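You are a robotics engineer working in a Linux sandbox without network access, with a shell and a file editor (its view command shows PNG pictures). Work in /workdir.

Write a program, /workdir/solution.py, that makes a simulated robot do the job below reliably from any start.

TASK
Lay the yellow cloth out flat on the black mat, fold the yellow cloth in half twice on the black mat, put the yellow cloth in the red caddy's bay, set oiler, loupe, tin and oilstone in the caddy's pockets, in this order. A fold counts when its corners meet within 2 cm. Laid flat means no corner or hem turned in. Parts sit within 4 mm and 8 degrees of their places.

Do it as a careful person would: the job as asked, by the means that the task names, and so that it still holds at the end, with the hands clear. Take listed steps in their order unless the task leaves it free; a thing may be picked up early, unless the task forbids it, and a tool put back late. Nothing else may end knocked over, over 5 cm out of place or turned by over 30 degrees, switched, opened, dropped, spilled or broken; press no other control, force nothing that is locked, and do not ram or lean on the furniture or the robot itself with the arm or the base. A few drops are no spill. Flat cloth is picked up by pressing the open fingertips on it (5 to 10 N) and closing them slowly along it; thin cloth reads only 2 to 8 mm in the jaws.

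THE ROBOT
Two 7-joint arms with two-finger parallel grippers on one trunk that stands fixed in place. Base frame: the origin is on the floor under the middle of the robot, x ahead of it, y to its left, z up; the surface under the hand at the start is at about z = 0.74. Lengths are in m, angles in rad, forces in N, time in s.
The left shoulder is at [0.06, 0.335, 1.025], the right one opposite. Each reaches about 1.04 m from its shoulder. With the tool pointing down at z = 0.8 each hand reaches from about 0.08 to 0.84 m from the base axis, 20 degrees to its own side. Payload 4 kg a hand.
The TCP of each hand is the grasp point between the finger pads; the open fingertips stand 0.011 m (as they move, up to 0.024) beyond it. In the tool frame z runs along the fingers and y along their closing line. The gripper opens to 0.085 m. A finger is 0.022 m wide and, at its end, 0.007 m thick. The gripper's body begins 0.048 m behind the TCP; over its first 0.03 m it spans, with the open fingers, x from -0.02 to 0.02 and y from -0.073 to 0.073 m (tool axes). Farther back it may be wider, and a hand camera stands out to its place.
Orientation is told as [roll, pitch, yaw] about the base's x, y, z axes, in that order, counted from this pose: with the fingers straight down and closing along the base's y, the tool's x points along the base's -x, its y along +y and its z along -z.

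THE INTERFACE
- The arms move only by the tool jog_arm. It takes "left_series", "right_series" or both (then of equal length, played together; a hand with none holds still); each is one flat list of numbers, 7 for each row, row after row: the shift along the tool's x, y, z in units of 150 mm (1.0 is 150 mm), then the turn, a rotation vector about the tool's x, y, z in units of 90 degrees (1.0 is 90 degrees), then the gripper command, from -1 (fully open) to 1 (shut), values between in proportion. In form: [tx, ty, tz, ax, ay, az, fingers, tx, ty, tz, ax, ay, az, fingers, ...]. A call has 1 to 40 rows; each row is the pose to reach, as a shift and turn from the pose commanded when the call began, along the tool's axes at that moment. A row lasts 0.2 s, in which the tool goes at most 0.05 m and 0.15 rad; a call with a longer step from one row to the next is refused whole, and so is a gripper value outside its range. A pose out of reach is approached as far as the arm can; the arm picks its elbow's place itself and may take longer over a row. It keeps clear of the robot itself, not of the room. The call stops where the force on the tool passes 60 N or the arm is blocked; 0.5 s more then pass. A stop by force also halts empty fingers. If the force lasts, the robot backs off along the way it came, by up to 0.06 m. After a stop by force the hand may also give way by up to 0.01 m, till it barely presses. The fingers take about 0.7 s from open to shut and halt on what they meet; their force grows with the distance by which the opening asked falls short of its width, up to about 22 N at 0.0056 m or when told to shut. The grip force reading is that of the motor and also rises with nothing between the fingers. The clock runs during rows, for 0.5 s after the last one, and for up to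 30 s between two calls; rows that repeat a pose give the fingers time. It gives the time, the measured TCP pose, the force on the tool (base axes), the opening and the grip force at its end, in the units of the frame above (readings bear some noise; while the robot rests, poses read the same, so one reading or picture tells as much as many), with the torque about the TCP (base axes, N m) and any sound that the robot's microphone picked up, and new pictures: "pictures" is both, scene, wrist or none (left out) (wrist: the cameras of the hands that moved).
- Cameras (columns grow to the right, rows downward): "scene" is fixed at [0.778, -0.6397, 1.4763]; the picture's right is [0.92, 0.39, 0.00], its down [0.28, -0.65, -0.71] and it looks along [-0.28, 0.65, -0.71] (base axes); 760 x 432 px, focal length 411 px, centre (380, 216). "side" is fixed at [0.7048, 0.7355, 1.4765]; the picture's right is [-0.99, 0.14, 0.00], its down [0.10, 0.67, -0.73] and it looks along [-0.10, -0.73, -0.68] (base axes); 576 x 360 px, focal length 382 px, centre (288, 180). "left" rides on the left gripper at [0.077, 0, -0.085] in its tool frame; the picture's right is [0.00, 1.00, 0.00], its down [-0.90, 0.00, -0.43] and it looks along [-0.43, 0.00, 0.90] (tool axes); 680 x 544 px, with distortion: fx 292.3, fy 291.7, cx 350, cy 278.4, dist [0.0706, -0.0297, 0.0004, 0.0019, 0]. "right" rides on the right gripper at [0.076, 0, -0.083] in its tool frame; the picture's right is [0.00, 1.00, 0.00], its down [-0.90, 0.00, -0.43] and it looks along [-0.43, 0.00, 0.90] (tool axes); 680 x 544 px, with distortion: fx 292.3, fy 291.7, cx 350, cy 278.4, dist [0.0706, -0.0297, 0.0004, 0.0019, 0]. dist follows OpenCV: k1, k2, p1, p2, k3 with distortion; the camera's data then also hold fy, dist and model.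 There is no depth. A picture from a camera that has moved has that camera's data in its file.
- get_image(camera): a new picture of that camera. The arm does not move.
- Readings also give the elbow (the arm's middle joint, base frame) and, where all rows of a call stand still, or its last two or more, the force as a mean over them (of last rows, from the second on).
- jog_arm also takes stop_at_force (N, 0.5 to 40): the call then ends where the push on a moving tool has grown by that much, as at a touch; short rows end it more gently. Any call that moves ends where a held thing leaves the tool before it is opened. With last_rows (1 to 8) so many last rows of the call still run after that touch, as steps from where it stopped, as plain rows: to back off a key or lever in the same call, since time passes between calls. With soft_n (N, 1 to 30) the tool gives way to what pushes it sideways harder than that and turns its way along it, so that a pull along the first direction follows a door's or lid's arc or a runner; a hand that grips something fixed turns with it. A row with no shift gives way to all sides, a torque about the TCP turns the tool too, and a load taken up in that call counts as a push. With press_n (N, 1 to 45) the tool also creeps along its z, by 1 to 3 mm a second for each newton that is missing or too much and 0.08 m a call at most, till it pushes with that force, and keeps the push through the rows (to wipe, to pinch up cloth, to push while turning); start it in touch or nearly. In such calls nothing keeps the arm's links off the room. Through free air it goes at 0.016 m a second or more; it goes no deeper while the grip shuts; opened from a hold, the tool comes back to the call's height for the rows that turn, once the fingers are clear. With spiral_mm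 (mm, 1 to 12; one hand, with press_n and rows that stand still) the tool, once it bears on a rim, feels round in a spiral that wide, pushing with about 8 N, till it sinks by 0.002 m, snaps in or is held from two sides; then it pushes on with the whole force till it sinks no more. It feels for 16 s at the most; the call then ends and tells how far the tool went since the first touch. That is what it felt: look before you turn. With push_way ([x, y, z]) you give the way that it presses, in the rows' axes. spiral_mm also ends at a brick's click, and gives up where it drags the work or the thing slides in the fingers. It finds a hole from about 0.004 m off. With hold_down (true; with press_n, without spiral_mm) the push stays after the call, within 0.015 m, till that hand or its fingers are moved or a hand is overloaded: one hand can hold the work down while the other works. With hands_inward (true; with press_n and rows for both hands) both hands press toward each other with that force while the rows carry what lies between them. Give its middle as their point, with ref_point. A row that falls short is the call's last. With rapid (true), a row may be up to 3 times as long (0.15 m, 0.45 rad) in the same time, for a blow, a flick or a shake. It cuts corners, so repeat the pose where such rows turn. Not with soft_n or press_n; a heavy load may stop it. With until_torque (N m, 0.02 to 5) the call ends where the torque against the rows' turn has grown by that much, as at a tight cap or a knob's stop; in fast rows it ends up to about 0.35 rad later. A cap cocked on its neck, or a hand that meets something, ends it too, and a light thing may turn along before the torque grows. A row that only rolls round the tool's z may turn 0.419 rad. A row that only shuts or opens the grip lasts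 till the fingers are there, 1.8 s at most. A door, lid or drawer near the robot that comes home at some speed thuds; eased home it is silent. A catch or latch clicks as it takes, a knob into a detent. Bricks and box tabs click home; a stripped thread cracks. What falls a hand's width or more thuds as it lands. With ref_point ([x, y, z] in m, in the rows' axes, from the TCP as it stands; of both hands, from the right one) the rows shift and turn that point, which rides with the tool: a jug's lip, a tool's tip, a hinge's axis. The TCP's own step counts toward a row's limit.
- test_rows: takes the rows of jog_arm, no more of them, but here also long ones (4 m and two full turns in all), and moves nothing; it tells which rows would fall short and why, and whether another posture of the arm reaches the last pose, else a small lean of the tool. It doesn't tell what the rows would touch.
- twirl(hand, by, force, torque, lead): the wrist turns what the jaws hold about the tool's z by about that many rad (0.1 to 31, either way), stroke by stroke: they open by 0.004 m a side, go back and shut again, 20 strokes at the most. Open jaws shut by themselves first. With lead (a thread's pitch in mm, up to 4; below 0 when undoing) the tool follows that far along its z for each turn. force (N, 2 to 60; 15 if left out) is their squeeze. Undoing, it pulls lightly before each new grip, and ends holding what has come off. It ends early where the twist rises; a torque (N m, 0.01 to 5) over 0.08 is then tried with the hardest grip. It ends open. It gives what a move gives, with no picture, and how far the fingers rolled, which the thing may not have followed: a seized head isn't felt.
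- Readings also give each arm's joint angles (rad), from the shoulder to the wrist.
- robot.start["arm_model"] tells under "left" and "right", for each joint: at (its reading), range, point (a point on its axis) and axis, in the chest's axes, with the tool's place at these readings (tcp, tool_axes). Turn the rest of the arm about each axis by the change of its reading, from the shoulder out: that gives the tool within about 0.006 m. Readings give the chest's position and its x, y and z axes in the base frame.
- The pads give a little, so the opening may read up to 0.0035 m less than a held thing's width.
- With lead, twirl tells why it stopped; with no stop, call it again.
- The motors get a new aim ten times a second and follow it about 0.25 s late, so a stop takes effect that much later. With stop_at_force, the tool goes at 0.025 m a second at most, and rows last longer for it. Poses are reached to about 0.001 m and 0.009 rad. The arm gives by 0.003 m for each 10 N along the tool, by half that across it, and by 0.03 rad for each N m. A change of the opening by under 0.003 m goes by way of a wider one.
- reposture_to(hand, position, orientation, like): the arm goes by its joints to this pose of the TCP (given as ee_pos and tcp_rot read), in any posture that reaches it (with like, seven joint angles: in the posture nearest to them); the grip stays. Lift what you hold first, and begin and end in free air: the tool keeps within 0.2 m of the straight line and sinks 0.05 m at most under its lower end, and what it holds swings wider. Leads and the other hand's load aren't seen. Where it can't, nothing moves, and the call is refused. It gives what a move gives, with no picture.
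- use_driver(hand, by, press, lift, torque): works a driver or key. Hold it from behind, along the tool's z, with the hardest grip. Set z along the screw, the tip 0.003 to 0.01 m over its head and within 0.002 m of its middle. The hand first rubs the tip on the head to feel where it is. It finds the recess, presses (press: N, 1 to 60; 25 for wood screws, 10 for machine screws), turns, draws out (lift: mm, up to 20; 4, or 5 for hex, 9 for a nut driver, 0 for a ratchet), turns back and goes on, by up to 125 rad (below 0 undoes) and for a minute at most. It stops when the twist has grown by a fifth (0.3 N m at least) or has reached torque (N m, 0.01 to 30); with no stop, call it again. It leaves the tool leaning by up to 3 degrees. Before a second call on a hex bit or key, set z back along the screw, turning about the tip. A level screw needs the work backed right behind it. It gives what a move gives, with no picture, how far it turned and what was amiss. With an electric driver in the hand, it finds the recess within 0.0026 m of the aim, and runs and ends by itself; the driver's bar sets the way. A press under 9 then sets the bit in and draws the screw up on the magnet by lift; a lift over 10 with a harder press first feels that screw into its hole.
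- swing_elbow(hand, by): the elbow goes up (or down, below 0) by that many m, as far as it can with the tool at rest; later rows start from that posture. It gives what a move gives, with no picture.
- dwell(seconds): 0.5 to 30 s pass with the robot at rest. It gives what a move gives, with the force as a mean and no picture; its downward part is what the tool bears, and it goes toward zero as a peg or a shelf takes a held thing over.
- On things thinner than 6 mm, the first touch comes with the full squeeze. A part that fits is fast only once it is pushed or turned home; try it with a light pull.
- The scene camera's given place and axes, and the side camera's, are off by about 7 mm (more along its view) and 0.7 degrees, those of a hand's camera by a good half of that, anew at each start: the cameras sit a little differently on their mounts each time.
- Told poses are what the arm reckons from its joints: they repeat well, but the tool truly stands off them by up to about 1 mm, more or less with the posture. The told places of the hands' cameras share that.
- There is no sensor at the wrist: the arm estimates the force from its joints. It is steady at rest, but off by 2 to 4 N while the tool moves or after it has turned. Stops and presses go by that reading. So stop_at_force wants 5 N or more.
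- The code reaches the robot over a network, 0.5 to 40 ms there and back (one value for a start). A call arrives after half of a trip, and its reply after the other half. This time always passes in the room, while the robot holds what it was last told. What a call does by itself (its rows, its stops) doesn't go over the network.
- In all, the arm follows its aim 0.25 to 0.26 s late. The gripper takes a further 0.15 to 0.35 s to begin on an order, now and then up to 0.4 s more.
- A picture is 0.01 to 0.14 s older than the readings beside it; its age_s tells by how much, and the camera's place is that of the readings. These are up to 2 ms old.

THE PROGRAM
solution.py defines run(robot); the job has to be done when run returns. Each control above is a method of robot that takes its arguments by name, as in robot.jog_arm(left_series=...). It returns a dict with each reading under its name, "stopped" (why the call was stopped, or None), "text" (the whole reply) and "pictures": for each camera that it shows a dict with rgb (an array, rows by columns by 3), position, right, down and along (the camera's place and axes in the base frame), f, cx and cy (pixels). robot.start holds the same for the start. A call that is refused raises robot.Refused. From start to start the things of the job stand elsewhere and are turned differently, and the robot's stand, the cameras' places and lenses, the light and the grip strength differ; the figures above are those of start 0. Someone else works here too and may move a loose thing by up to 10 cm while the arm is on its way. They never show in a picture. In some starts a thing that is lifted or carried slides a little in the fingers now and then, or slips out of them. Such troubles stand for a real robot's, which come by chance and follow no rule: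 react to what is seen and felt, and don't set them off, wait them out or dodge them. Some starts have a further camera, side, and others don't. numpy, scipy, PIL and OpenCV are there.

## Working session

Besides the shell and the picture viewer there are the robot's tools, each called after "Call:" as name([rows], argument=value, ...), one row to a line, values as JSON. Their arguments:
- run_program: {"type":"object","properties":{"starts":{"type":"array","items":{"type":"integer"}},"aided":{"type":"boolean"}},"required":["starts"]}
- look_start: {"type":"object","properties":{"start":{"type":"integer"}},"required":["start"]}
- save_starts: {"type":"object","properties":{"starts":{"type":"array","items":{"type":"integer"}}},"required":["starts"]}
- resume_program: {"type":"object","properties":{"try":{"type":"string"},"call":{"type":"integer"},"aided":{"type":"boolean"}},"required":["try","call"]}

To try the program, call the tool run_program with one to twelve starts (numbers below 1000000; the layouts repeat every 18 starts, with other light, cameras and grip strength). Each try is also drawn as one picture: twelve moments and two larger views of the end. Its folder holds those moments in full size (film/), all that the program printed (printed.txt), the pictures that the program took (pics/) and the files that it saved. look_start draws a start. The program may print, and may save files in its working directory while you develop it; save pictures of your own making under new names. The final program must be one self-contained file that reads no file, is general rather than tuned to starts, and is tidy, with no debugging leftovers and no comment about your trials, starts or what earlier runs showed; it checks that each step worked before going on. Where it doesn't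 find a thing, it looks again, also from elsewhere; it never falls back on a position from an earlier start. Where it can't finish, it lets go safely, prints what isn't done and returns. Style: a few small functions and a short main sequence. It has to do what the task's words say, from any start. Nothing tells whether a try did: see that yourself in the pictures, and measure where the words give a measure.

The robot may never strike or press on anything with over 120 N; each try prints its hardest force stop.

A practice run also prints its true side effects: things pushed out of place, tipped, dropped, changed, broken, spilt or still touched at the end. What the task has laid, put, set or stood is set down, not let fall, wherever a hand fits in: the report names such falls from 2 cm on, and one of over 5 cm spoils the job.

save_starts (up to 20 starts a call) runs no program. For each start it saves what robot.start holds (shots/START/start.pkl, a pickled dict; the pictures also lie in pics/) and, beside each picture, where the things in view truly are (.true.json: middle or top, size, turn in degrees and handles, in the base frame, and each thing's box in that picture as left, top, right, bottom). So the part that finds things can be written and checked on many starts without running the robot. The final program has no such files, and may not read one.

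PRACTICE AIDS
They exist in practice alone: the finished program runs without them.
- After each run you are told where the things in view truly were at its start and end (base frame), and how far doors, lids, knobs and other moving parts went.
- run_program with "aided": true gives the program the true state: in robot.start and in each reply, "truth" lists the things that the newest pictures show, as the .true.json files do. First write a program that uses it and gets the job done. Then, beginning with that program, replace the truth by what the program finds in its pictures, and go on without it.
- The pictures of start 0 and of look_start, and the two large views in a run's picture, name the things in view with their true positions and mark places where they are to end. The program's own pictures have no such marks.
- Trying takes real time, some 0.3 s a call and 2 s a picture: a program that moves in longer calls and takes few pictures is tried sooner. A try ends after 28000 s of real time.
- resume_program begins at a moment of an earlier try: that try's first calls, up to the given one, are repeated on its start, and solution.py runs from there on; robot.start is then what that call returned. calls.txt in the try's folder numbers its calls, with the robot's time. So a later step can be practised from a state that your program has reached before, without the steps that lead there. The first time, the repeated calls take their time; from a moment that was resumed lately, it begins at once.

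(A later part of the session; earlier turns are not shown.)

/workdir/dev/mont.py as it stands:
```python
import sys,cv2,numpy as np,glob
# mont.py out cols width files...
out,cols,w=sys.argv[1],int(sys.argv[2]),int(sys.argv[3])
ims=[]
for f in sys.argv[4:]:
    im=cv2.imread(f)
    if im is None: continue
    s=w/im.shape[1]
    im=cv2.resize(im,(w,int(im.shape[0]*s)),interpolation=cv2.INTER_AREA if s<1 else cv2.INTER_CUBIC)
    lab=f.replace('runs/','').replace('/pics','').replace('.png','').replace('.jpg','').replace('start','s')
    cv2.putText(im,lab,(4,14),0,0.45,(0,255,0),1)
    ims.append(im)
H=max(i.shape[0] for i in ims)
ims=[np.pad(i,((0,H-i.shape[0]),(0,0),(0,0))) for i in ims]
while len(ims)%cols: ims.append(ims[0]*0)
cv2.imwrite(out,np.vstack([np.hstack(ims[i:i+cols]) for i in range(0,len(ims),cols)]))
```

```bash
cd /workdir; grep -h -E "^mount" runs/005_*/log.txt | cut -c1-130 | head -8; grep -E "MISS|UNWIND|left the tool" runs/005_*/log.txt | sed -E 's/F=\[[^]]*\]//g' | cut -c9-250 | head; for s in 0 3 4 6 8 9 12 13; do echo -n "$s: "; grep TAUT runs/005_start$s/log.txt | awk '{printf "%.3f>%.3f(%.2f)%s ", $3,$4,$2,($5=="None"?"":"S")}'; echo; done; python3 dev/mont.py pics/m.png 8 250 $(for k in 6 5 4 3 2 1; do for s in 0 3 4 6 8 9 12 13; do ls runs/005_start$s/d*.jpg | tail -$k | head -1; done; done)
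```

```text
mount [0.0002, -0.008, -0.0015, -0.0007, -0.0012, 0.0038, 0.7213, 0.1948, 0.0034] 415 0.08
mount [-0.0012, 0.0036, -0.006, -0.0074, -0.0033, -0.0061, 0.7195, 0.1944, 0.0016] 389 0.04
mount [0.0018, -0.0015, 0.0006, 0.0003, 0.0002, 0.0044, 0.6708, -0.3535, 0.0012] 378 0.12
mount [0.0037, -0.0037, 0.0133, 0.0008, -0.0015, -0.0003, 0.6712, -0.3545, -0.0101] 415 0.04
mount [-0.0017, 0.0023, -0.0006, -0.0038, -0.0019, -0.0015, 0.67, 0.1451, 0.0049] 413 0.03
mount [-0.0016, -0.0017, -0.0017, 0.0036, -0.0043, 0.0082, 0.669, 0.1453, 0.0072] 381 0.08
mount [0.0048, 0.0004, 0.0027, 0.0003, -0.0064, -0.0008, 0.7202, 0.0945, -0.0039] 394 0.02
mount [-0.0029, -0.0028, 0.0025, -0.0001, -0.0025, 0.003, 0.7195, 0.0946, -0.002] 389 0.03
_start0/log.txt:  #46 t=119.4 real=240  | l [0.668, 0.3, 0.848, -0.632, -0.002, 0.004] gap=0.0  MISS 0.126 q=[-0.07, 0.901, -0.262, 1.126, 0.227, 1.145, 0.442] | r [0.664, 0.037, 0.848, 1.426, 0.119, 0.056] gap=0.0029  MISS 0.123 q=[0.421, 1.
_start0/log.txt:  #59 t=151.5 real=312  | l [0.833, 0.293, 0.891, 1.209, 0.256, -0.014] gap=0.0353  | r [0.831, 0.04, 0.89, 1.759, 0.486, 0.228] gap=0.0348  MISS 0.007 q=[0.379, 1.171, -0.311, 0.534, 0.351, 0.923, 1.199]
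_start12/log.txt:  #36 t=84.5 real=189  | r [0.8, -0.489, 0.894, -0.213, 0.22, -0.038] gap=0.0353  MISS 0.006 q=[-0.279, 1.115, -0.278, 0.527, 0.257, 1.292, -0.072]
_start12/log.txt:  #77 t=197.1 real=463 {'pictures': 'scene'} | l [0.732, -0.25, 1.07, -2.145, 0.625, -0.527] gap=0.0019  | r [0.826, -0.466, 1.079, -2.065, 0.497, -0.086] gap=0.0  stopped in row 16 (right hand): the held thing left the tool;
_start13/log.txt:  #56 t=130.3 real=247 {'pictures': 'wrist'} | l [0.766, 0.254, 0.777, 0.763, -0.004, 0.001] gap=0.0024  | r [0.754, 0.015, 0.777, -0.523, 0.377, -0.223] gap=0.0  stopped in row 4 (right hand): the held thing left the tool; t
_start4/log.txt:  #48 t=125.9 real=235  | l [0.569, 0.289, 0.89, 1.924, 0.004, -0.001] gap=0.0348  | r [0.572, 0.049, 0.887, 2.961, 0.003, -0.001] gap=0.0348  MISS 0.007 q=[0.466, 0.96, -0.452, 0.918, 0.379, 1.33, 2.129]
_start4/log.txt:  #68 t=183.0 real=365  | l [0.57, 0.288, 0.772, 1.688, 0.007, 0.004] gap=0.002  | r [0.57, 0.055, 0.776, 2.842, 0.009, -0.001] gap=0.0028  MISS 0.007 q=[0.49, 1.075, -0.379, 1.031, 0.382, 1.091, 1.983]
_start4/log.txt:  #70 t=187.2 real=371  | l [0.568, 0.287, 0.89, 1.688, -0.005, -0.004] gap=0.0352  | r [0.57, 0.053, 0.89, 2.842, -0.002, 0.001] gap=0.0348  MISS 0.008 q=[0.485, 0.956, -0.417, 0.901, 0.344, 1.342, 2.025]
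0: 0.306>0.335(0.08)S 0.231>0.265(0.03) 0.235>0.247(0.03)S 0.231>0.242(0.04)S 0.251>0.249(0.02)S 
3: 0.322>0.364(0.04) 0.185>0.232(0.08)S 0.244>0.258(0.02)S 0.256>0.263(0.02)S 0.224>0.237(0.05)S 
4: 0.358>0.359(0.00) 0.238>0.239(0.03)S 0.353>0.356(0.00) 0.229>0.235(0.04)S 0.343>0.355(0.01) 
6: 0.172>0.253(0.08) 0.226>0.231(0.05)S 
8: 0.260>0.328(0.08)S 0.235>0.241(0.03)S 0.223>0.222(0.04)S 0.247>0.248(0.02)S 
9: 0.271>0.324(0.08)S 0.287>0.326(0.08)S 
12: 0.258>0.307(0.08)S 0.251>0.267(0.02) 0.218>0.216(0.04)S 0.253>0.259(0.02)S 
13: 0.346>0.356(0.01) 0.221>0.224(0.05)S 0.225>0.243(0.04)S 
```

View /workdir/pics/m.png

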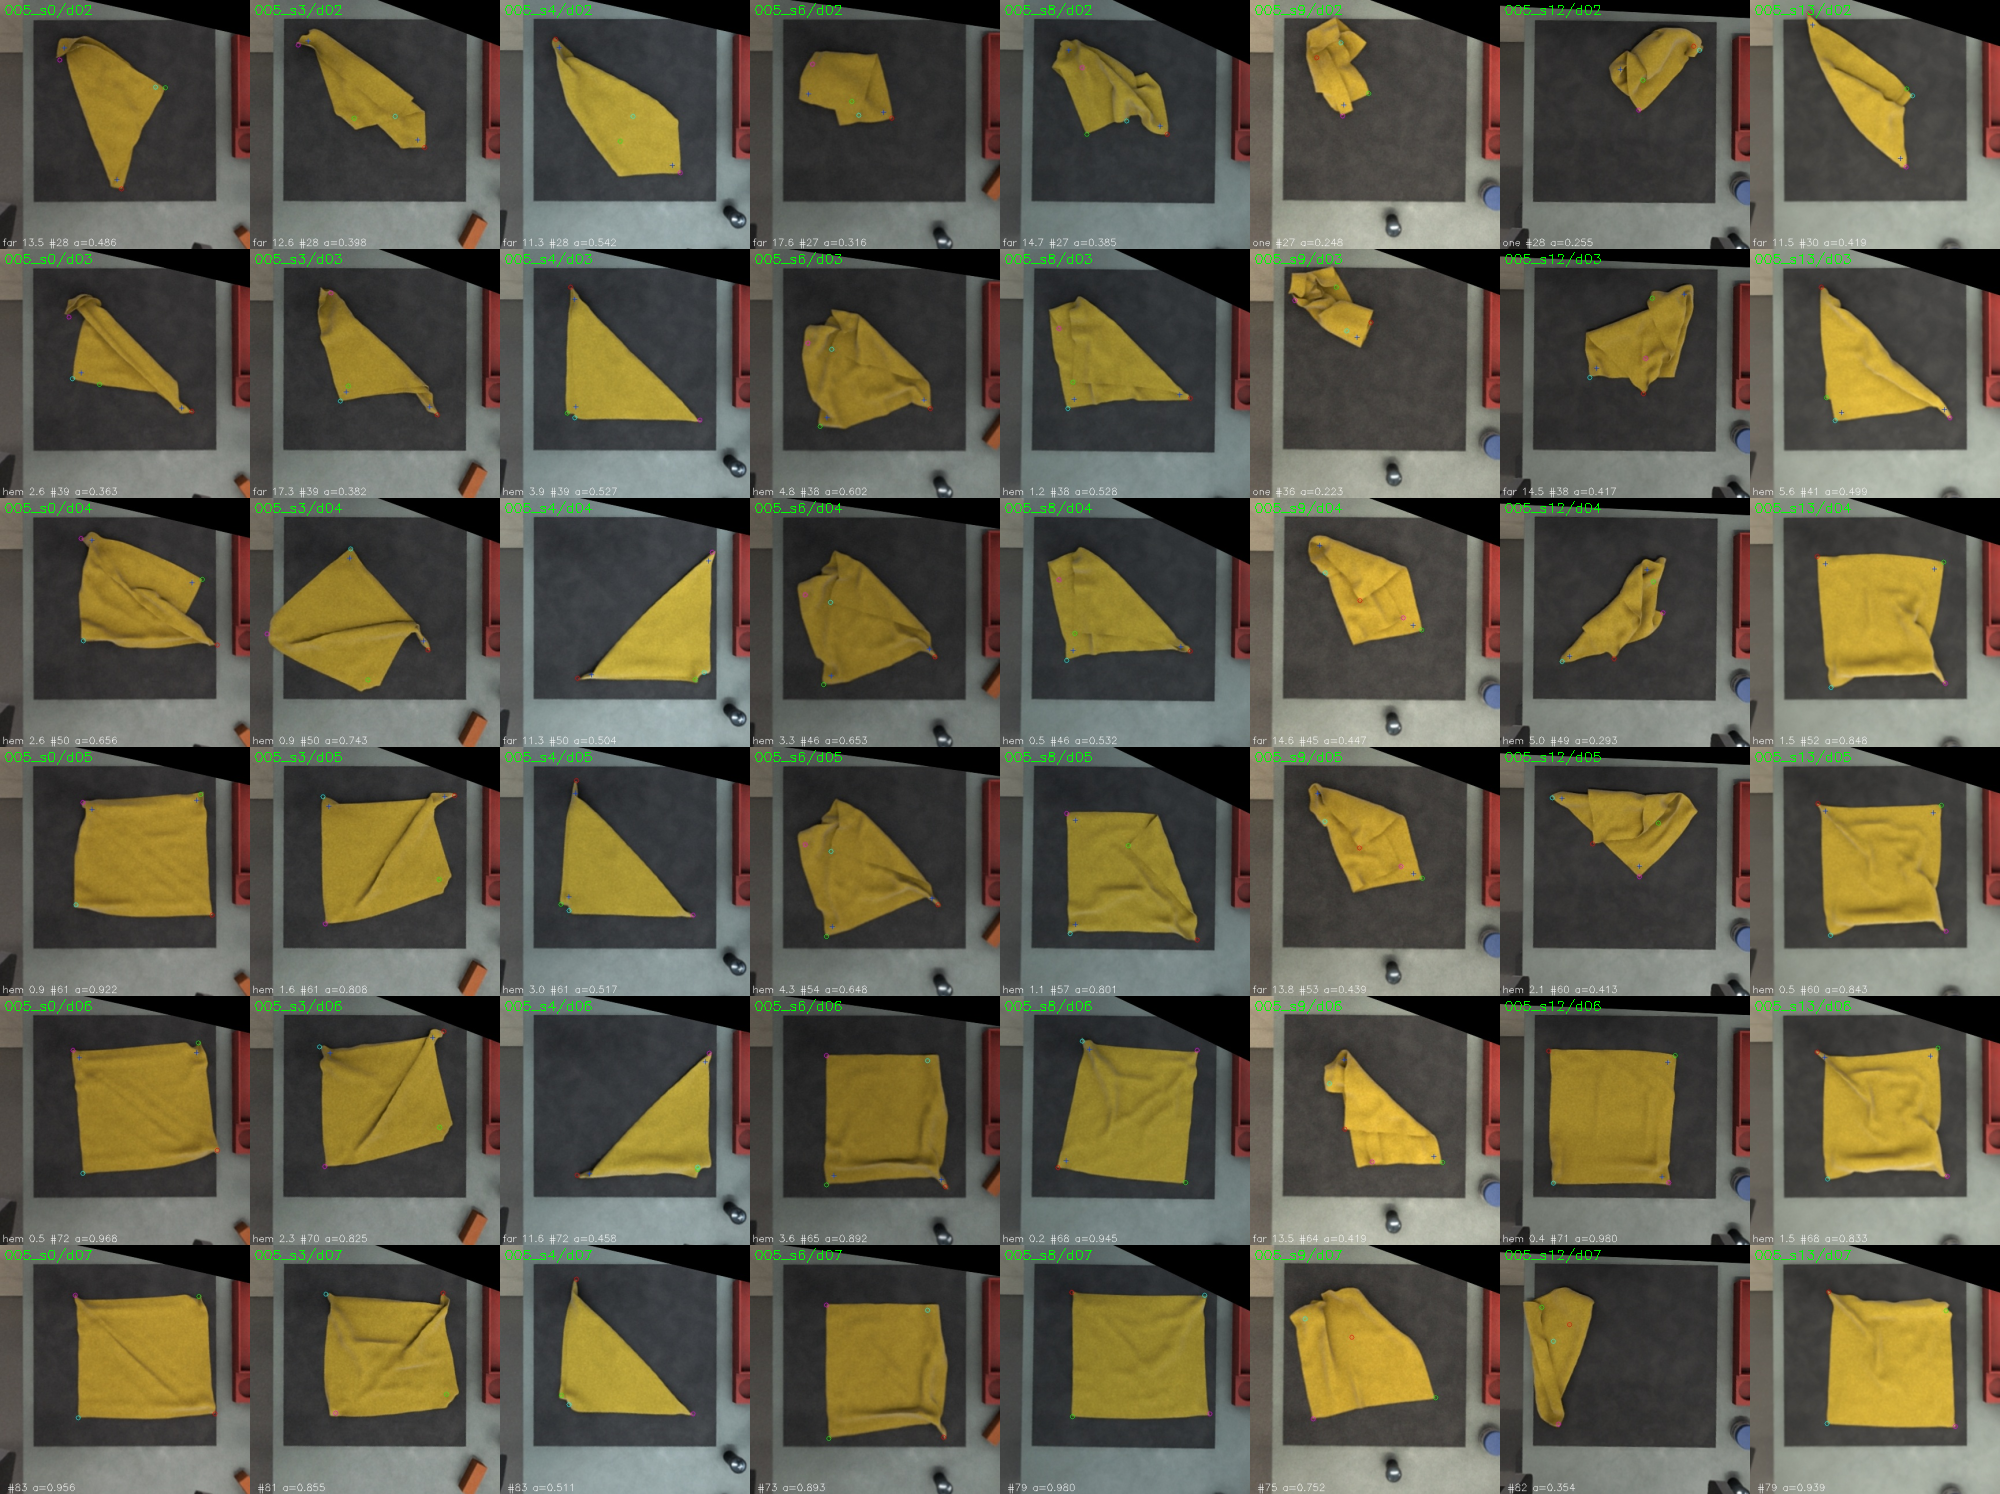

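```bash
cd /workdir && ls && ls dev runs && cat dev/mk.sh && cat dev/a_head.py dev/b_motion.py
```

```text
__pycache__
dev
pics
runs
shots
solution.py
start0
summ.py
dev:
a_head.py
b_motion.py
c_vision.py
d_cloth.py
dbg.py
e1.py
e2.py
e3.py
e4.py
fake.py
lib0.py
mk.sh
mont.py
t_mat.py

runs:
002_start0
003_start0
003_start13
003_start7
004_start0
004_start1
004_start12
004_start2
004_start4
004_start6
004_start8
004_start9
005_start0
005_start12
005_start13
005_start3
005_start4
005_start6
005_start8
005_start9
#!/bin/bash
# mk.sh main.py : debug build
cd /workdir; cat dev/a_head.py dev/b_motion.py dev/c_vision.py dev/d_cloth.py $(ls dev/e_parts.py 2>/dev/null) dev/dbg.py "$@" > solution.py; python3 -m py_compile solution.py; date
"""Spread and fold the yellow cloth, lay it in the caddy, then fill the caddy's pockets."""
import itertools

import cv2
import numpy as np
from scipy import ndimage
from scipy.optimize import least_squares
from scipy.spatial.transform import Rotation

HANDS = ("left", "right")
SHOULDER = {"left": np.array([0.06, 0.335, 1.025]), "right": np.array([0.06, -0.335, 1.025])}
UPPER_ARM, FOREARM = 0.421, 0.314
ARM_REACH = 0.716       # shoulder to wrist, elbow still a little bent
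HAND_LENGTH = 0.31      # wrist to TCP
FINGERTIP = 0.025       # TCP to the tips of the shut fingers
FULL_GAP = 0.085
MAX_LEAN = 0.72         # more would bring the hand's body down on the table
TABLE_Z = 0.74
MAT_Z = 0.743
MAT_SIDE = 0.396
CLOTH_SIDE = 0.28


class Failure(Exception):
    """A step of the job cannot be finished."""


# ---------------------------------------------------------------- geometry

def unit(v):
    return np.asarray(v, float) / max(np.linalg.norm(v), 1e-9)


def direction(angle):
    return np.array([np.cos(angle), np.sin(angle)])


def bearing(v):
    return float(np.arctan2(v[1], v[0]))


def wrap(angle, period=2 * np.pi):
    return (angle + period / 2) % period - period / 2


def leftward(v):
    return np.array([-v[1], v[0]])


def from_frame(frame, points):
    """Base coordinates of points given in a flat frame (x, y, angle)."""
    ahead = direction(frame[2])
    return np.asarray(points, float) @ np.array([ahead, leftward(ahead)]) + frame[:2]


def to_frame(frame, points):
    ahead = direction(frame[2])
    return (np.asarray(points, float) - frame[:2]) @ np.array([ahead, leftward(ahead)]).T


def at_height(points, z):
    points = np.asarray(points, float)
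    return np.concatenate([points, np.broadcast_to(z, points.shape[:-1])[..., None]], -1)


# ---------------------------------------------------------------- motion
# A pose is [x, y, z, heading, lean x, lean y, gap]. The heading is the side on which the
# hand's camera stands; the lean is how far, and which way, the fingers point off the vertical.

def pose(xy, z, heading, gap, lean=(0.0, 0.0)):
    return np.array([xy[0], xy[1], z, heading, lean[0], lean[1], gap])


def changed(p, dz=0.0, shift=(0.0, 0.0), gap=None):
    return pose(p[:2] + shift, p[2] + dz, p[3], p[6] if gap is None else gap, p[4:6])


def tool_axes(p):
    turn = Rotation.from_rotvec([p[5], -p[4], 0]) * Rotation.from_euler("z", p[3])
    return turn.as_matrix() @ np.diag([1.0, -1.0, -1.0])


def outward(hand, xy):
    return bearing(np.asarray(xy[:2]) - SHOULDER[hand][:2])


def arm_joints(hand, p):
    """Where the elbow and the wrist are, with the elbow held up."""
    wrist = p[:3] - HAND_LENGTH * tool_axes(p)[:, 2]
    span = np.linalg.norm(wrist - SHOULDER[hand])
    along = unit(wrist - SHOULDER[hand])
    ahead = min((UPPER_ARM ** 2 - FOREARM ** 2 + span ** 2) / (2 * span), UPPER_ARM)
    up = unit([0, 0, 1] - along[2] * along)
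    return SHOULDER[hand] + ahead * along + np.sqrt(UPPER_ARM ** 2 - ahead ** 2) * up, wrist


def reachable(hand, p):
    elbow, wrist = arm_joints(hand, p)
    return np.linalg.norm(wrist - SHOULDER[hand]) <= ARM_REACH and unit(wrist - elbow) @ tool_axes(p)[:, 2] > -0.25


def body(hand, p):
    """Balls [x, y, z, radius] that cover the fingers, the hand with its cameras and the forearm."""
    finger, knuckle = p[6] / 2 + 0.004, 0.038 + p[6] / 8
    balls = [(0.055, 0, -0.165, 0.045), (0, 0, -0.11, 0.045), (0, 0, -0.17, 0.048), (0, 0, -0.24, 0.05)]
    for side in (-1, 1):
        balls += [(0, side * finger, 0.01, 0.013), (0, side * (finger + 0.008), -0.025, 0.02),
                  (0, side * knuckle, -0.065, 0.028), (side * 0.072, 0, -0.095, 0.03)]
    balls = np.array(balls)
    balls[:, :3] = balls[:, :3] @ tool_axes(p).T + p[:3]
    return np.vstack([balls, at_height(np.linspace(*arm_joints(hand, p), 6), 0.055)])


def clearance(balls, others):
    apart = np.linalg.norm(balls[:, None, :3] - others[:, :3], axis=2)
    return np.min(apart - balls[:, 3:] - others[:, 3], initial=1.0)


def arms_apart(poses):
    return clearance(*(body(hand, poses[hand]) for hand in HANDS))


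def leaned(hand, p, way=None):
    """The pose with just enough added lean, outward or along `way`, to be within reach."""
    way = direction(outward(hand, p)) if way is None else way
    p = p.copy()
    while not reachable(hand, p) and np.linalg.norm(p[4:6]) < 1.5:
        p[4:6] += 0.02 * way
    return p


def rest_pose(hand):
    """A pose beside the work, out of the other arm's way."""
    return pose(SHOULDER[hand][:2] * [1, 1.1] + [0.4, 0], 1.05, 0.0, FULL_GAP)


def other(hand):
    return HANDS[hand == "left"]


def nearest_hand(xy):
    return min(HANDS, key=lambda hand: np.linalg.norm(xy[:2] - SHOULDER[hand][:2]))


class Rig:
    """The robot, moved by poses in the base frame."""

    def __init__(self, robot):
        self.robot = robot
        self.state = robot.start
        self.heading = {hand: side * np.pi * np.sign(robot.start[hand + "_joint angles"][6])
                        for hand, side in zip(HANDS, (-1, 1))}
        self.grip = {hand: FULL_GAP for hand in HANDS}
        self.mount = {hand: np.zeros(6) for hand in HANDS}

    def gap(self, hand):
        return self.state[hand + "_finger_gap"]

    def pose(self, hand):
        """The measured pose, with the gap that was last asked for."""
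        turn = Rotation.from_euler("xyz", self.state[hand + "_tcp_rot"])
        fingers = turn.apply([0, 0, -1])
        lean = unit(fingers[:2]) * np.arccos(np.clip(-fingers[2], -1, 1))
        side = (Rotation.from_rotvec([-lean[1], lean[0], 0]) * turn).apply([-1, 0, 0])
        heading = self.heading[hand] + wrap(bearing(side) - self.heading[hand])
        place = self.state[hand + "_ee_pos"]
        return pose(place, place[2], heading, self.grip[hand], lean)

    def play(self, rows, **options):
        """Run one pose a row for each hand given; tells whether it ran without a stop."""
        for first in range(0, len(next(iter(rows.values()))), 40):
            series = {}
            for hand, poses in rows.items():
                start = self.pose(hand)
                axes = tool_axes(start)
                numbers = []
                for p in poses[first:first + 40]:
                    numbers += list(axes.T @ (p[:3] - start[:3]) / 0.15)
                    numbers += list(Rotation.from_matrix(axes.T @ tool_axes(p)).as_rotvec() / (np.pi / 2))
                    numbers.append(np.clip(1 - 2 * p[6] / FULL_GAP, -1, 1))
                    self.heading[hand], self.grip[hand] = p[3], p[6]
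                series[hand + "_series"] = [float(n) for n in numbers]
            self.state = self.robot.jog_arm(**series, **options)
            dbg_call(self, rows, first, options)  #DBG
            if self.state["stopped"]:
                return False
        return True

    def rows_through(self, paths, speed=0.24):
        last = {hand: self.pose(hand) for hand in paths}
        rows = {hand: [] for hand in paths}
        for goals in zip(*paths.values()):
            steps = [goal - last[hand] for hand, goal in zip(paths, goals)]
            count = max(max(np.linalg.norm(s[:3]) / (0.2 * speed), np.linalg.norm(s[3:6]) / 0.125) for s in steps)
            for hand, goal in zip(paths, goals):
                rows[hand] += list(np.linspace(last[hand], goal, int(count) + 2)[1:])
                last[hand] = goal
        return rows

    def arms_meet(self, rows):
        now = {hand: self.pose(hand) for hand in HANDS}
        least = min(arms_apart({**now, **dict(zip(rows, row))}) for row in zip(*rows.values()))
        return least < min(0.0, arms_apart(now) - 0.005)

    def move(self, paths, speed=0.24, hold=0, **options):
        """Lead the hands through their waypoints, in step with each other."""
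        rows = self.rows_through(paths, speed)
        if self.arms_meet(rows):
            raise Failure("the arms would have met")
        return self.play({hand: poses + poses[-1:] * hold for hand, poses in rows.items()}, **options)

    def travel(self, goals):
        """Take empty hands to poses in free air; where their ways cross, one draws back first."""
        paths = {hand: [goal] for hand, goal in goals.items()}
        for hand in sorted(HANDS, key=lambda hand: hand in goals):
            if self.arms_meet(self.rows_through(paths)):
                self.go(hand, rest_pose(hand))
        self.move(paths)
        for hand, goal in goals.items():
            if np.linalg.norm(self.pose(hand)[:3] - goal[:3]) > 0.015:
                self.unwind(hand)
                self.go(hand, goal)

    def unwind(self, hand):
        """Bring an arm that is caught at a joint's limit back to its plain posture."""
        dbg("UNWIND", hand, self.state[hand + "_joint angles"])  #DBG
        try:
            self.state = self.robot.reposture_to(
                hand=hand, position=[float(v) for v in rest_pose(hand)[:3]], orientation=[0.0, 0.0, np.pi],
                like=[0.0, 0.2, 0.0, 1.7, 0.0, 1.25, 0.0])
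            dbg_truth(self.state)  #DBG
            self.heading[hand] = 0.0
        except self.robot.Refused:
            self.go(hand, rest_pose(hand))

    def go(self, hand, *waypoints, **options):
        return self.move({hand: waypoints}, **options)

    def picture(self, camera):
        reply = self.robot.get_image(camera=camera)
        dbg_truth(reply)  #DBG
        return View(reply["pictures"][camera], self.mount.get(camera))
```

```bash
cd /workdir && cat dev/c_vision.py dev/d_cloth.py
```

```text
# ---------------------------------------------------------------- pictures

class View:
    """A picture with its camera; `mount` corrects the camera's turn and place in its own axes."""

    def __init__(self, data, mount=None):
        mount = np.zeros(6) if mount is None else mount
        told = Rotation.from_matrix(np.array([data["right"], data["down"], data["along"]], float).T)
        self.data = data
        self.rgb = np.asarray(data["rgb"])
        self.axes = (told * Rotation.from_rotvec(mount[:3])).as_matrix()
        self.eye = np.asarray(data["position"], float) + told.apply(mount[3:])
        self.focal = np.array([data["f"], data.get("fy", data["f"])])
        self.centre = np.array([data["cx"], data["cy"]]) - 0.5
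        self.dist = np.asarray(data.get("dist", np.zeros(5)), float)

    def pixels(self, points):
        local = (np.asarray(points) - self.eye) @ self.axes
        x, y = np.moveaxis(local[..., :2] / np.maximum(local[..., 2:], 1e-3), -1, 0)
        k1, k2, p1, p2, k3 = self.dist
        r2 = np.minimum(x * x + y * y, 2.6)
        gain = 1 + r2 * (k1 + r2 * (k2 + r2 * k3))
        bent = np.stack([x * gain + p2 * r2, y * gain + p1 * r2], -1)
        bent += np.stack([x, y], -1) * np.clip(2 * (p1 * y + p2 * x), -0.1, 0.1)[..., None]
        return bent * self.focal + self.centre

    def ground(self, pixels, z):
        """Where the rays through these pixels meet the level z."""
        bent = (np.asarray(pixels, float).reshape(-1, 1, 2) - self.centre) / self.focal
        rays = at_height(cv2.undistortPoints(bent, np.eye(3), self.dist)[:, 0], 1.0) @ self.axes.T
        return self.eye[:2] + rays[:, :2] * ((z - self.eye[2]) / rays[:, 2])[:, None]

    def sample(self, points, image=None):
        """The picture's values at a two-dimensional array of points; zero outside the picture."""
        image = self.rgb if image is None else image
        where = np.clip(self.pixels(points), -9, 9999).astype(np.float32)
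        return cv2.remap(image.astype(np.float32), where, None, cv2.INTER_LINEAR)


class Plan:
    """A square grid on a level plane, to see pictures as from straight above."""

    def __init__(self, middle, half, z, step):
        self.origin, self.step = np.asarray(middle[:2]) - half, step
        ticks = np.arange(int(2 * half / step) + 1) * step
        self.points = at_height(np.stack(np.meshgrid(ticks, ticks), -1) + self.origin, z)

    def outlines(self, mask):
        """The outlines of the mask's patches, largest first, counter-clockwise, in metres."""
        found = cv2.findContours(mask.astype(np.uint8), cv2.RETR_LIST, cv2.CHAIN_APPROX_NONE)[0]
        found = sorted((c for c in found if cv2.contourArea(c, True) < -8), key=cv2.contourArea, reverse=True)
        return [c[::-1, 0] * self.step + self.origin for c in found]


def area(outline):
    return cv2.contourArea(np.float32(outline))


def box_of(outline):
    """The smallest rectangle round an outline: its frame and its two sides."""
    middle, sides, angle = cv2.minAreaRect(np.float32(outline))
    return np.array([*middle, np.radians(angle)]), np.array(sides)


def hue_mask(rgb, low, high, saturation, value=25):
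    hue, sat, val = np.moveaxis(cv2.cvtColor(np.float32(rgb), cv2.COLOR_RGB2HSV), -1, 0)
    return ((hue - low) % 360 < high - low) & (sat > saturation) & (val > value)


def viewpoint(hand, target, distance, twist=0.0, slant=0.0):
    """A pose from which the hand's camera sees the target clear of the fingers."""
    way = outward(hand, target)
    for lean in np.arange(slant, 1.2, 0.03):
        p = pose(target, MAT_Z, way + twist, FULL_GAP, lean * direction(way))
        p[:3] -= tool_axes(p) @ [0.077 - 0.12 * distance, 0, distance - 0.085]
        if reachable(hand, p):
            break
    return p


def look(rig, hand, target, distance, twist=0.0):
    """A picture of the target from this hand, the other hand standing back."""
    rig.travel({hand: viewpoint(hand, target[:2], distance, twist), other(hand): aside(other(hand), target)})
    return rig.picture(hand)


def aside(hand, target):
    """A waiting pose between the target and the hand's rest, clear of the other hand and of its view."""
    side = 1 if hand == "left" else -1
    place = np.array([0.45, side * max(side * target[1] + 0.36, 0.05)])
    return pose(place, 1.0, outward(hand, place), FULL_GAP)


# ---------------------------------------------------------------- the mat

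def spot_mat(view):
    """The rough frame of the dark square in a picture, or None."""
    plan = Plan((0.6, 0.0), 1.0, MAT_Z, 0.005)
    light = cv2.GaussianBlur(view.sample(plan.points).max(-1), (0, 0), 0.8)
    best, best_fill = None, 0.8
    for level in range(30, 150, 8):
        dark = cv2.morphologyEx(np.uint8((light < level) & (light > 0)), cv2.MORPH_OPEN, np.ones((7, 7)))
        for outline in plan.outlines(dark)[:6]:
            frame, sides = box_of(outline)
            fill = area(outline) / sides.prod() - np.abs(sides - MAT_SIDE).max()
            if np.abs(sides - MAT_SIDE).max() < 0.03 and fill > best_fill:
                best, best_fill = np.array([*frame[:2], wrap(frame[2], np.pi / 2)]), fill
    return best


def mat_edge_pixels(view, mat, span):
    """For each side of the mat, the pixels where dark turns to light within `span` of it."""
    across = np.arange(-span, span, 0.0005)
    along = np.linspace(-0.47, 0.47, 40) * MAT_SIDE
    light = cv2.GaussianBlur(np.float32(view.rgb[..., 1]), (0, 0), 0.7)
    sides = []
    for side in range(4):
        frame = mat + [0, 0, side * np.pi / 2]
        grid = at_height(from_frame(frame, np.stack(np.meshgrid(MAT_SIDE / 2 + across, along), -1)), MAT_Z)
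        values = view.sample(grid, light)
        rise = ndimage.gaussian_filter1d(values, 2.5, axis=1, order=1, mode="nearest")
        pixels = view.pixels(grid[np.arange(len(along)), rise.argmax(1)])
        clear = (values.min(1) > 3) & (values[:, -1] > 1.4 * values[:, 0]) & (pixels[:, 1] < 305)
        sides.append(pixels[clear])
    return sides


def fit_mount(views, mat):
    """The camera's mount correction and the mat's frame that agree best with all views of the mat."""
    def misfit(x):
        errors = [x[:3] * 0.05, x[3:6] * 0.08]
        for view, sides in zip(views, edges):
            view = View(view.data, x[:6])
            for side, pixels in enumerate(sides):
                frame = x[6:] + [0, 0, side * np.pi / 2]
                z = TABLE_Z if to_frame(frame, view.eye[:2])[0] > MAT_SIDE / 2 else MAT_Z
                if len(pixels):
                    errors.append(to_frame(frame, view.ground(pixels, z))[:, 0] - MAT_SIDE / 2)
        return np.concatenate(errors) * 1000

    x = np.concatenate([np.zeros(6), mat])
    for span in (0.035, 0.012, 0.007):
        edges = [mat_edge_pixels(View(view.data, x[:6]), x[6:], span) for view in views]
        fit = least_squares(misfit, x, loss="cauchy", f_scale=span * 120, x_scale=0.01)
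        x = fit.x
    dbg("mount", np.round(x, 4).tolist(), len(fit.fun), np.median(np.abs(fit.fun)).round(2))  #DBG
    if np.sum(np.abs(fit.fun) < 1) < 60 * len(views):
        raise Failure("the mat's edges could not be measured")
    return x[:6], x[6:]


def find_mat(rig):
    """Turn the cameras outward and look for the mat, from further places if need be."""
    views = [View(data) for data in rig.robot.start["pictures"].values()]
    rig.move({hand: [rig.pose(hand) * [1, 1, 1, 0.6, 1, 1, 1]] for hand in HANDS})
    rig.travel({hand: rest_pose(hand) for hand in HANDS})
    for hand, y in ((None, 0), ("scene", 0), ("left", 0.2), ("right", -0.2), ("left", 0.5), ("right", -0.5)):
        if hand:
            views = [look(rig, hand, (0.68, y), 0.6) if hand in HANDS else rig.picture(hand)]
        for view in views:
            mat = spot_mat(view)
            if mat is not None:
                return mat
    raise Failure("the black mat was not found")


def calibrate(rig, mat):
    """Learn how each hand's camera sits from views of the mat; gives the mat's exact frame."""
    for hand in HANDS:
        turn = np.sign(rig.pose(hand)[3] - outward(hand, mat))
        views = [look(rig, hand, mat, distance, twist * turn) for distance, twist in ((0.46, 1.5), (0.55, 0), (0.46, -1.5))]
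        nearer = spot_mat(views[1])
        rig.mount[hand], mat = fit_mount(views, mat if nearer is None else nearer)
    return mat


# ---------------------------------------------------------------- seeing the cloth

def resampled(outline, step=0.002):
    closed = ndimage.gaussian_filter1d(outline, 1.5, axis=0, mode="wrap")
    closed = np.vstack([closed, closed[:1]])
    run = np.concatenate([[0], np.cumsum(np.linalg.norm(np.diff(closed, axis=0), axis=1))])
    ticks = np.arange(0, run[-1], step)
    return np.stack([np.interp(ticks, run, closed[:, k]) for k in (0, 1)], 1)


def cloth_outline(view, near, z=MAT_Z + 0.002, half=0.4, step=0.001):
    """The outline of the largest broad yellow patch, a point every 2 mm, or None."""
    plan = Plan(near, half, z, step)
    mask = np.uint8(view.sample(plan.points, hue_mask(view.rgb, 33, 68, 0.4, 45)) > 0.5)
    broad = cv2.distanceTransform(mask, cv2.DIST_L2, 3) * step
    if broad.max() < 0.016:
        return None
    labels = cv2.connectedComponents(mask)[1]
    return resampled(plan.outlines(labels == labels.flat[broad.argmax()])[0])


class Tip:
    """A point of the cloth's outline, with the outline's inner angle there and the way inward."""

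    def __init__(self, outline, index, arm=14):
        self.index, self.point = index, outline[index]
        start = bearing(outline[(index + arm) % len(outline)] - self.point)
        self.angle = (bearing(outline[index - arm] - self.point) - start) % (2 * np.pi)
        self.inward = direction(start + self.angle / 2)
        self.spot = self.point + INSET * self.inward


def tips_of(outline, widest=2.5):
    tips = [Tip(outline, index) for index in range(len(outline))]
    least = ndimage.minimum_filter1d([tip.angle for tip in tips], 21, mode="wrap")
    return [tip for tip, angle in zip(tips, least) if tip.angle == angle < widest]


def hem_doubt(outline, first, second):
    """How little the outline from one tip on to the next looks like a whole hem from corner to corner."""
    run = np.roll(outline, -first.index, 0)[:(second.index - first.index) % len(outline)]
    chord = second.point - first.point
    bulge = np.abs((run - first.point) @ leftward(unit(chord))).max()
    excess = np.linalg.norm(chord) - (CLOTH_SIDE - 0.004)
    blunt = sum(max(tip.angle - 1.65, 0) ** 2 for tip in (first, second))
    return (excess / (0.009 if excess > 0 else 0.02)) ** 2 + (bulge / 0.014) ** 2 + blunt / 0.3 ** 2


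def look_at_cloth(rig, mat, tag=""):
    view = look(rig, nearest_hand(mat), mat, 0.48)
    outline = cloth_outline(view, mat)
    LAST[:] = [tag, view, mat, outline]  #DBG
    return outline


# ---------------------------------------------------------------- handling the cloth

INSET = 0.022
PINCH_GAP = 0.035
LAST = []


def on_tips(hand, xy, z, heading, gap, way=None):
    """The pose, leaning as reach requires, with the fingertips at xy and their lowest edge at z."""
    way = direction(outward(hand, xy)) if way is None else way
    for lean in np.arange(0, 1.5, 0.02):
        p = pose(xy, z, heading, gap, lean * way)
        axes = tool_axes(p)
        p[:3] -= FINGERTIP * axes[:, 2]
        p[2] += np.abs(axes[2, :2]) @ [0.011, 0.007 + gap / 2]
        if reachable(hand, p):
            break
    return p


def tips_at(p):
    return p[:3] + FINGERTIP * tool_axes(p)[:, 2]


def pinch_pose(hand, xy, z, heading, turn=0.0, gap=PINCH_GAP):
    """A pose to pinch with both fingertips level, as near the heading as reach allows, free to turn on."""
    out = outward(hand, xy)
    for twist in wrap(heading - out, np.pi) * np.linspace(1, 0, 11):
        way = direction(out + twist)
        lean = np.linalg.norm(on_tips(hand, xy, z, out + twist, gap, way)[4:6])
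        if lean < 0.55:
            break
    heading = out + wrap(twist + turn / 2, np.pi) - turn / 2
    return on_tips(hand, xy + way * min(0.04 * lean, 0.008), z, heading, gap, way)


def feasible(stations, obstacles):
    """Whether the hands can take each of these sets of poses, clear of each other and of the things about."""
    for poses in stations:
        for hand, p in poses.items():
            too_flat = p[2] < MAT_Z + 0.06 and np.linalg.norm(p[4:6]) > MAX_LEAN
            if too_flat or not reachable(hand, p) or clearance(body(hand, p), obstacles) < 0.003:
                return False
        if len(poses) == 2 and arms_apart(poses) < 0.008:
            return False
    return True


def carry(rig, stations, **options):
    return rig.move({hand: [poses[hand] for poses in stations] for hand in stations[0]}, **options)


def holding(rig, hands):
    return [hand for hand in hands if rig.gap(hand) > 0.0005]


def pinch(rig, poses, force=7):
    """Press the open fingertips on the cloth, shut them along it and lift a little; gives the hands that hold it."""
    above = {hand: leaned(hand, changed(p, dz=0.13)) for hand, p in poses.items()}
    rig.travel({**{other(hand): aside(other(hand), p) for hand, p in poses.items()}, **above})
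    carry(rig, [{hand: changed(p, dz=dz) for hand, p in poses.items()} for dz in (0.03, 0.012, 0.004)])
    rows = {hand: [changed(rig.pose(hand), dz=0.002 * (1 - k), gap=p[6] * k) for k in (1, 1, 1, 0.75, 0.5, 0.25, 0, 0, 0)] for hand, p in poses.items()}
    rig.play(rows, press_n=force)
    carry(rig, [{hand: changed(p, dz=0.025, gap=0) for hand, p in poses.items()}], speed=0.04, pictures="wrist")
    return holding(rig, poses)


def let_go(rig, hands, gap=PINCH_GAP):
    rig.move({hand: [changed(rig.pose(hand), gap=gap)] for hand in hands})
    rig.move({hand: [leaned(hand, changed(rig.pose(hand), dz=0.12))] for hand in hands})


def diagonal(mat):
    """The way across the mat from the corner near the farther hand to the far corner of the nearer one."""
    return direction(mat[2] + (np.pi / 4 if nearest_hand(mat) == "left" else -np.pi / 4))


def trail(rig, mat, hand):
    """Lift the cloth clear with one hand and lay it out behind that hand across the mat."""
    here = rig.pose(hand)
    ends = (-0.25, 0.19) if hand == nearest_hand(mat) else (0.05, -0.2)
    start, end = (mat[:2] + reach * diagonal(mat) for reach in ends)
    heading = outward(hand, end)
    path = [on_tips(hand, tips_at(here), MAT_Z + height, here[3], 0) for height in (0.25, 0.5)]
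    path += [on_tips(hand, xy, MAT_Z + height, heading, 0) for xy, height in
             ((start, 0.5), (start, 0.38), ((start + end) / 2, 0.18), (end, 0.004))]
    rig.go(hand, *path, speed=0.22)
    let_go(rig, [hand])
    return [end]


def stretched(middle, angle, span, height, twists):
    """Both hands with the fingertips `span` apart on a level line; `twists` are their headings from that line."""
    return {hand: on_tips(hand, middle + side * span / 2 * direction(angle), MAT_Z + height, angle + twists[hand], 0)
            for hand, side in zip(HANDS, (1, -1))}


def drape_stations(poses, end, way, run):
    """The way up from these poses until the cloth hangs free, and the way down that draws it out along `way`."""
    left, right = (tips_at(poses[hand])[:2] for hand in HANDS)
    middle, angle, span = (left + right) / 2, bearing(left - right), np.linalg.norm(left - right) - SLACK
    twists = {hand: poses[hand][3] - angle for hand in HANDS}
    turn = wrap(bearing(leftward(way)) % np.pi - angle)
    start = end - run * way
    up = [stretched(middle + part * (start - middle), angle + part * turn, span, height, twists)
          for part, height in ((0, 0.05), (0.1, 0.2), (0.5, 0.31), (1, 0.3))]
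    down = [stretched(start + part * run * way, angle + turn, span, height, twists)
            for part, height in ((0, 0.265), (0.5, 0.14), (0.9, 0.03), (1, 0.002))]
    return up, down

SLACK = 0.004

def plan_drape(mat, outline, tips, is_hem, obstacles):
    """Pinch poses at two tips and the lay that is to follow, or None if the hands cannot do it."""
    plans = []
    for left, right in (tips, tips[::-1]):
        line = left.spot - right.spot
        if is_hem:
            body_beyond = (outline.mean(0) - right.spot) @ leftward(line) < 0
            way = direction(mat[2]) * (-1 if body_beyond else 1)
            end = from_frame(mat, [-0.15 if body_beyond else 0.12, -0.025 * np.sign(diagonal(mat)[1])])
            run = 0.33 if body_beyond else 0.305
        else:
            way = leftward(diagonal(mat)) * -np.sign(diagonal(mat)[1])
            end, run = mat[:2] + 0.015 * way, 0.27
        turn = wrap(bearing(leftward(way)) % np.pi - bearing(line))
        poses = {hand: pinch_pose(hand, tip.spot, MAT_Z, bearing(tip.inward), turn) for hand, tip in zip(HANDS, (left, right))}
        if abs(turn) < 2.2 and feasible([poses] + sum(drape_stations(poses, end, way, run), []), obstacles):
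            plans.append((max(np.linalg.norm(p[4:6]) for p in poses.values()) + 0.1 * abs(turn), poses, (end, way, run)))
    return min(plans, key=lambda plan: plan[0])[1:] if plans else None


def pull_taut(rig, most, obstacles):
    line = unit(rig.pose("left")[:2] - rig.pose("right")[:2])
    before = np.linalg.norm(rig.pose("left")[:2] - rig.pose("right")[:2])  #DBG
    for part in (0.5, 0.3, 0.1):
        poses = {hand: changed(rig.pose(hand), shift=side * most * part * line) for hand, side in zip(HANDS, (1, -1))}
        poses = {hand: leaned(hand, p) for hand, p in poses.items()}
        if feasible([poses], obstacles):
            carry(rig, [poses], speed=0.01, stop_at_force=5)
            break
    dbg("TAUT", most, before, np.linalg.norm(rig.pose("left")[:2] - rig.pose("right")[:2]), rig.state["stopped"])  #DBG


def drape(rig, poses, lay, give, obstacles):
    """Take the cloth by two tips, let it hang stretched between them and lay it down again."""
    hands = pinch(rig, poses)
    if len(hands) == 2:
        pull_taut(rig, give, obstacles)
        hands = holding(rig, HANDS)
    if len(hands) == 2:
        up, down = drape_stations({hand: rig.pose(hand) for hand in HANDS}, *lay)
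        carry(rig, up, hold=2, pictures="scene")
        carry(rig, down, speed=0.18)
    ends = [tips_at(rig.pose(hand))[:2] for hand in hands]
    let_go(rig, HANDS)
    return ends if len(hands) == 2 else []


def pairs_to_try(outline, held):
    """Pairs of tips to lift the cloth by, best first: likely hems, then tips that lie far apart."""
    open_part = area(outline) / CLOTH_SIDE ** 2
    ranked = []
    for first, second in itertools.permutations(tips_of(outline), 2):
        length = np.linalg.norm(first.point - second.point)
        again = sum(any(np.linalg.norm(tip.spot - xy) < 0.045 for xy in held) for tip in (first, second)) == 2
        doubt = hem_doubt(outline, first, second) + (20 if again and open_part < 0.65 else 0) + (8 if len(held) == 1 else 0)
        if doubt < 9:
            ranked.append((doubt, True, (first, second)))
        if first.index < second.index and length > 0.19:
            ranked.append((20 - 30 * length + 20 * again + max(first.angle, 1.6) + max(second.angle, 1.6), False, (first, second)))
    return sorted(ranked, key=lambda entry: entry[0])


def spread_once(rig, mat, outline, held, obstacles):
    for cost, is_hem, tips in pairs_to_try(outline, held)[:8]:
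        plan = plan_drape(mat, outline, tips, is_hem, obstacles)
        dbg("PAIR", round(cost, 2), is_hem, [(np.round(t.point, 3).tolist(), round(t.angle, 2)) for t in tips], plan is not None)  #DBG
        if plan:
            dbg_cloth(f"{'hem' if is_hem else 'far'} {cost:.1f}", *LAST[1:], [t.spot for t in tips])  #DBG
            length = np.linalg.norm(tips[0].point - tips[1].point)
            return drape(rig, *plan, min((0.3 if is_hem else 0.4) - length, 0.08), obstacles)
    hand = nearest_hand(mat)
    tip = max(tips_of(outline, np.pi), key=lambda tip: np.linalg.norm(tip.point - np.mean(held or outline, axis=0)))
    dbg_cloth("one", *LAST[1:], [tip.spot])  #DBG
    if pinch(rig, {hand: pinch_pose(hand, tip.spot, MAT_Z, bearing(tip.inward))}):
        return trail(rig, mat, hand)
    let_go(rig, [hand])
    return []
```

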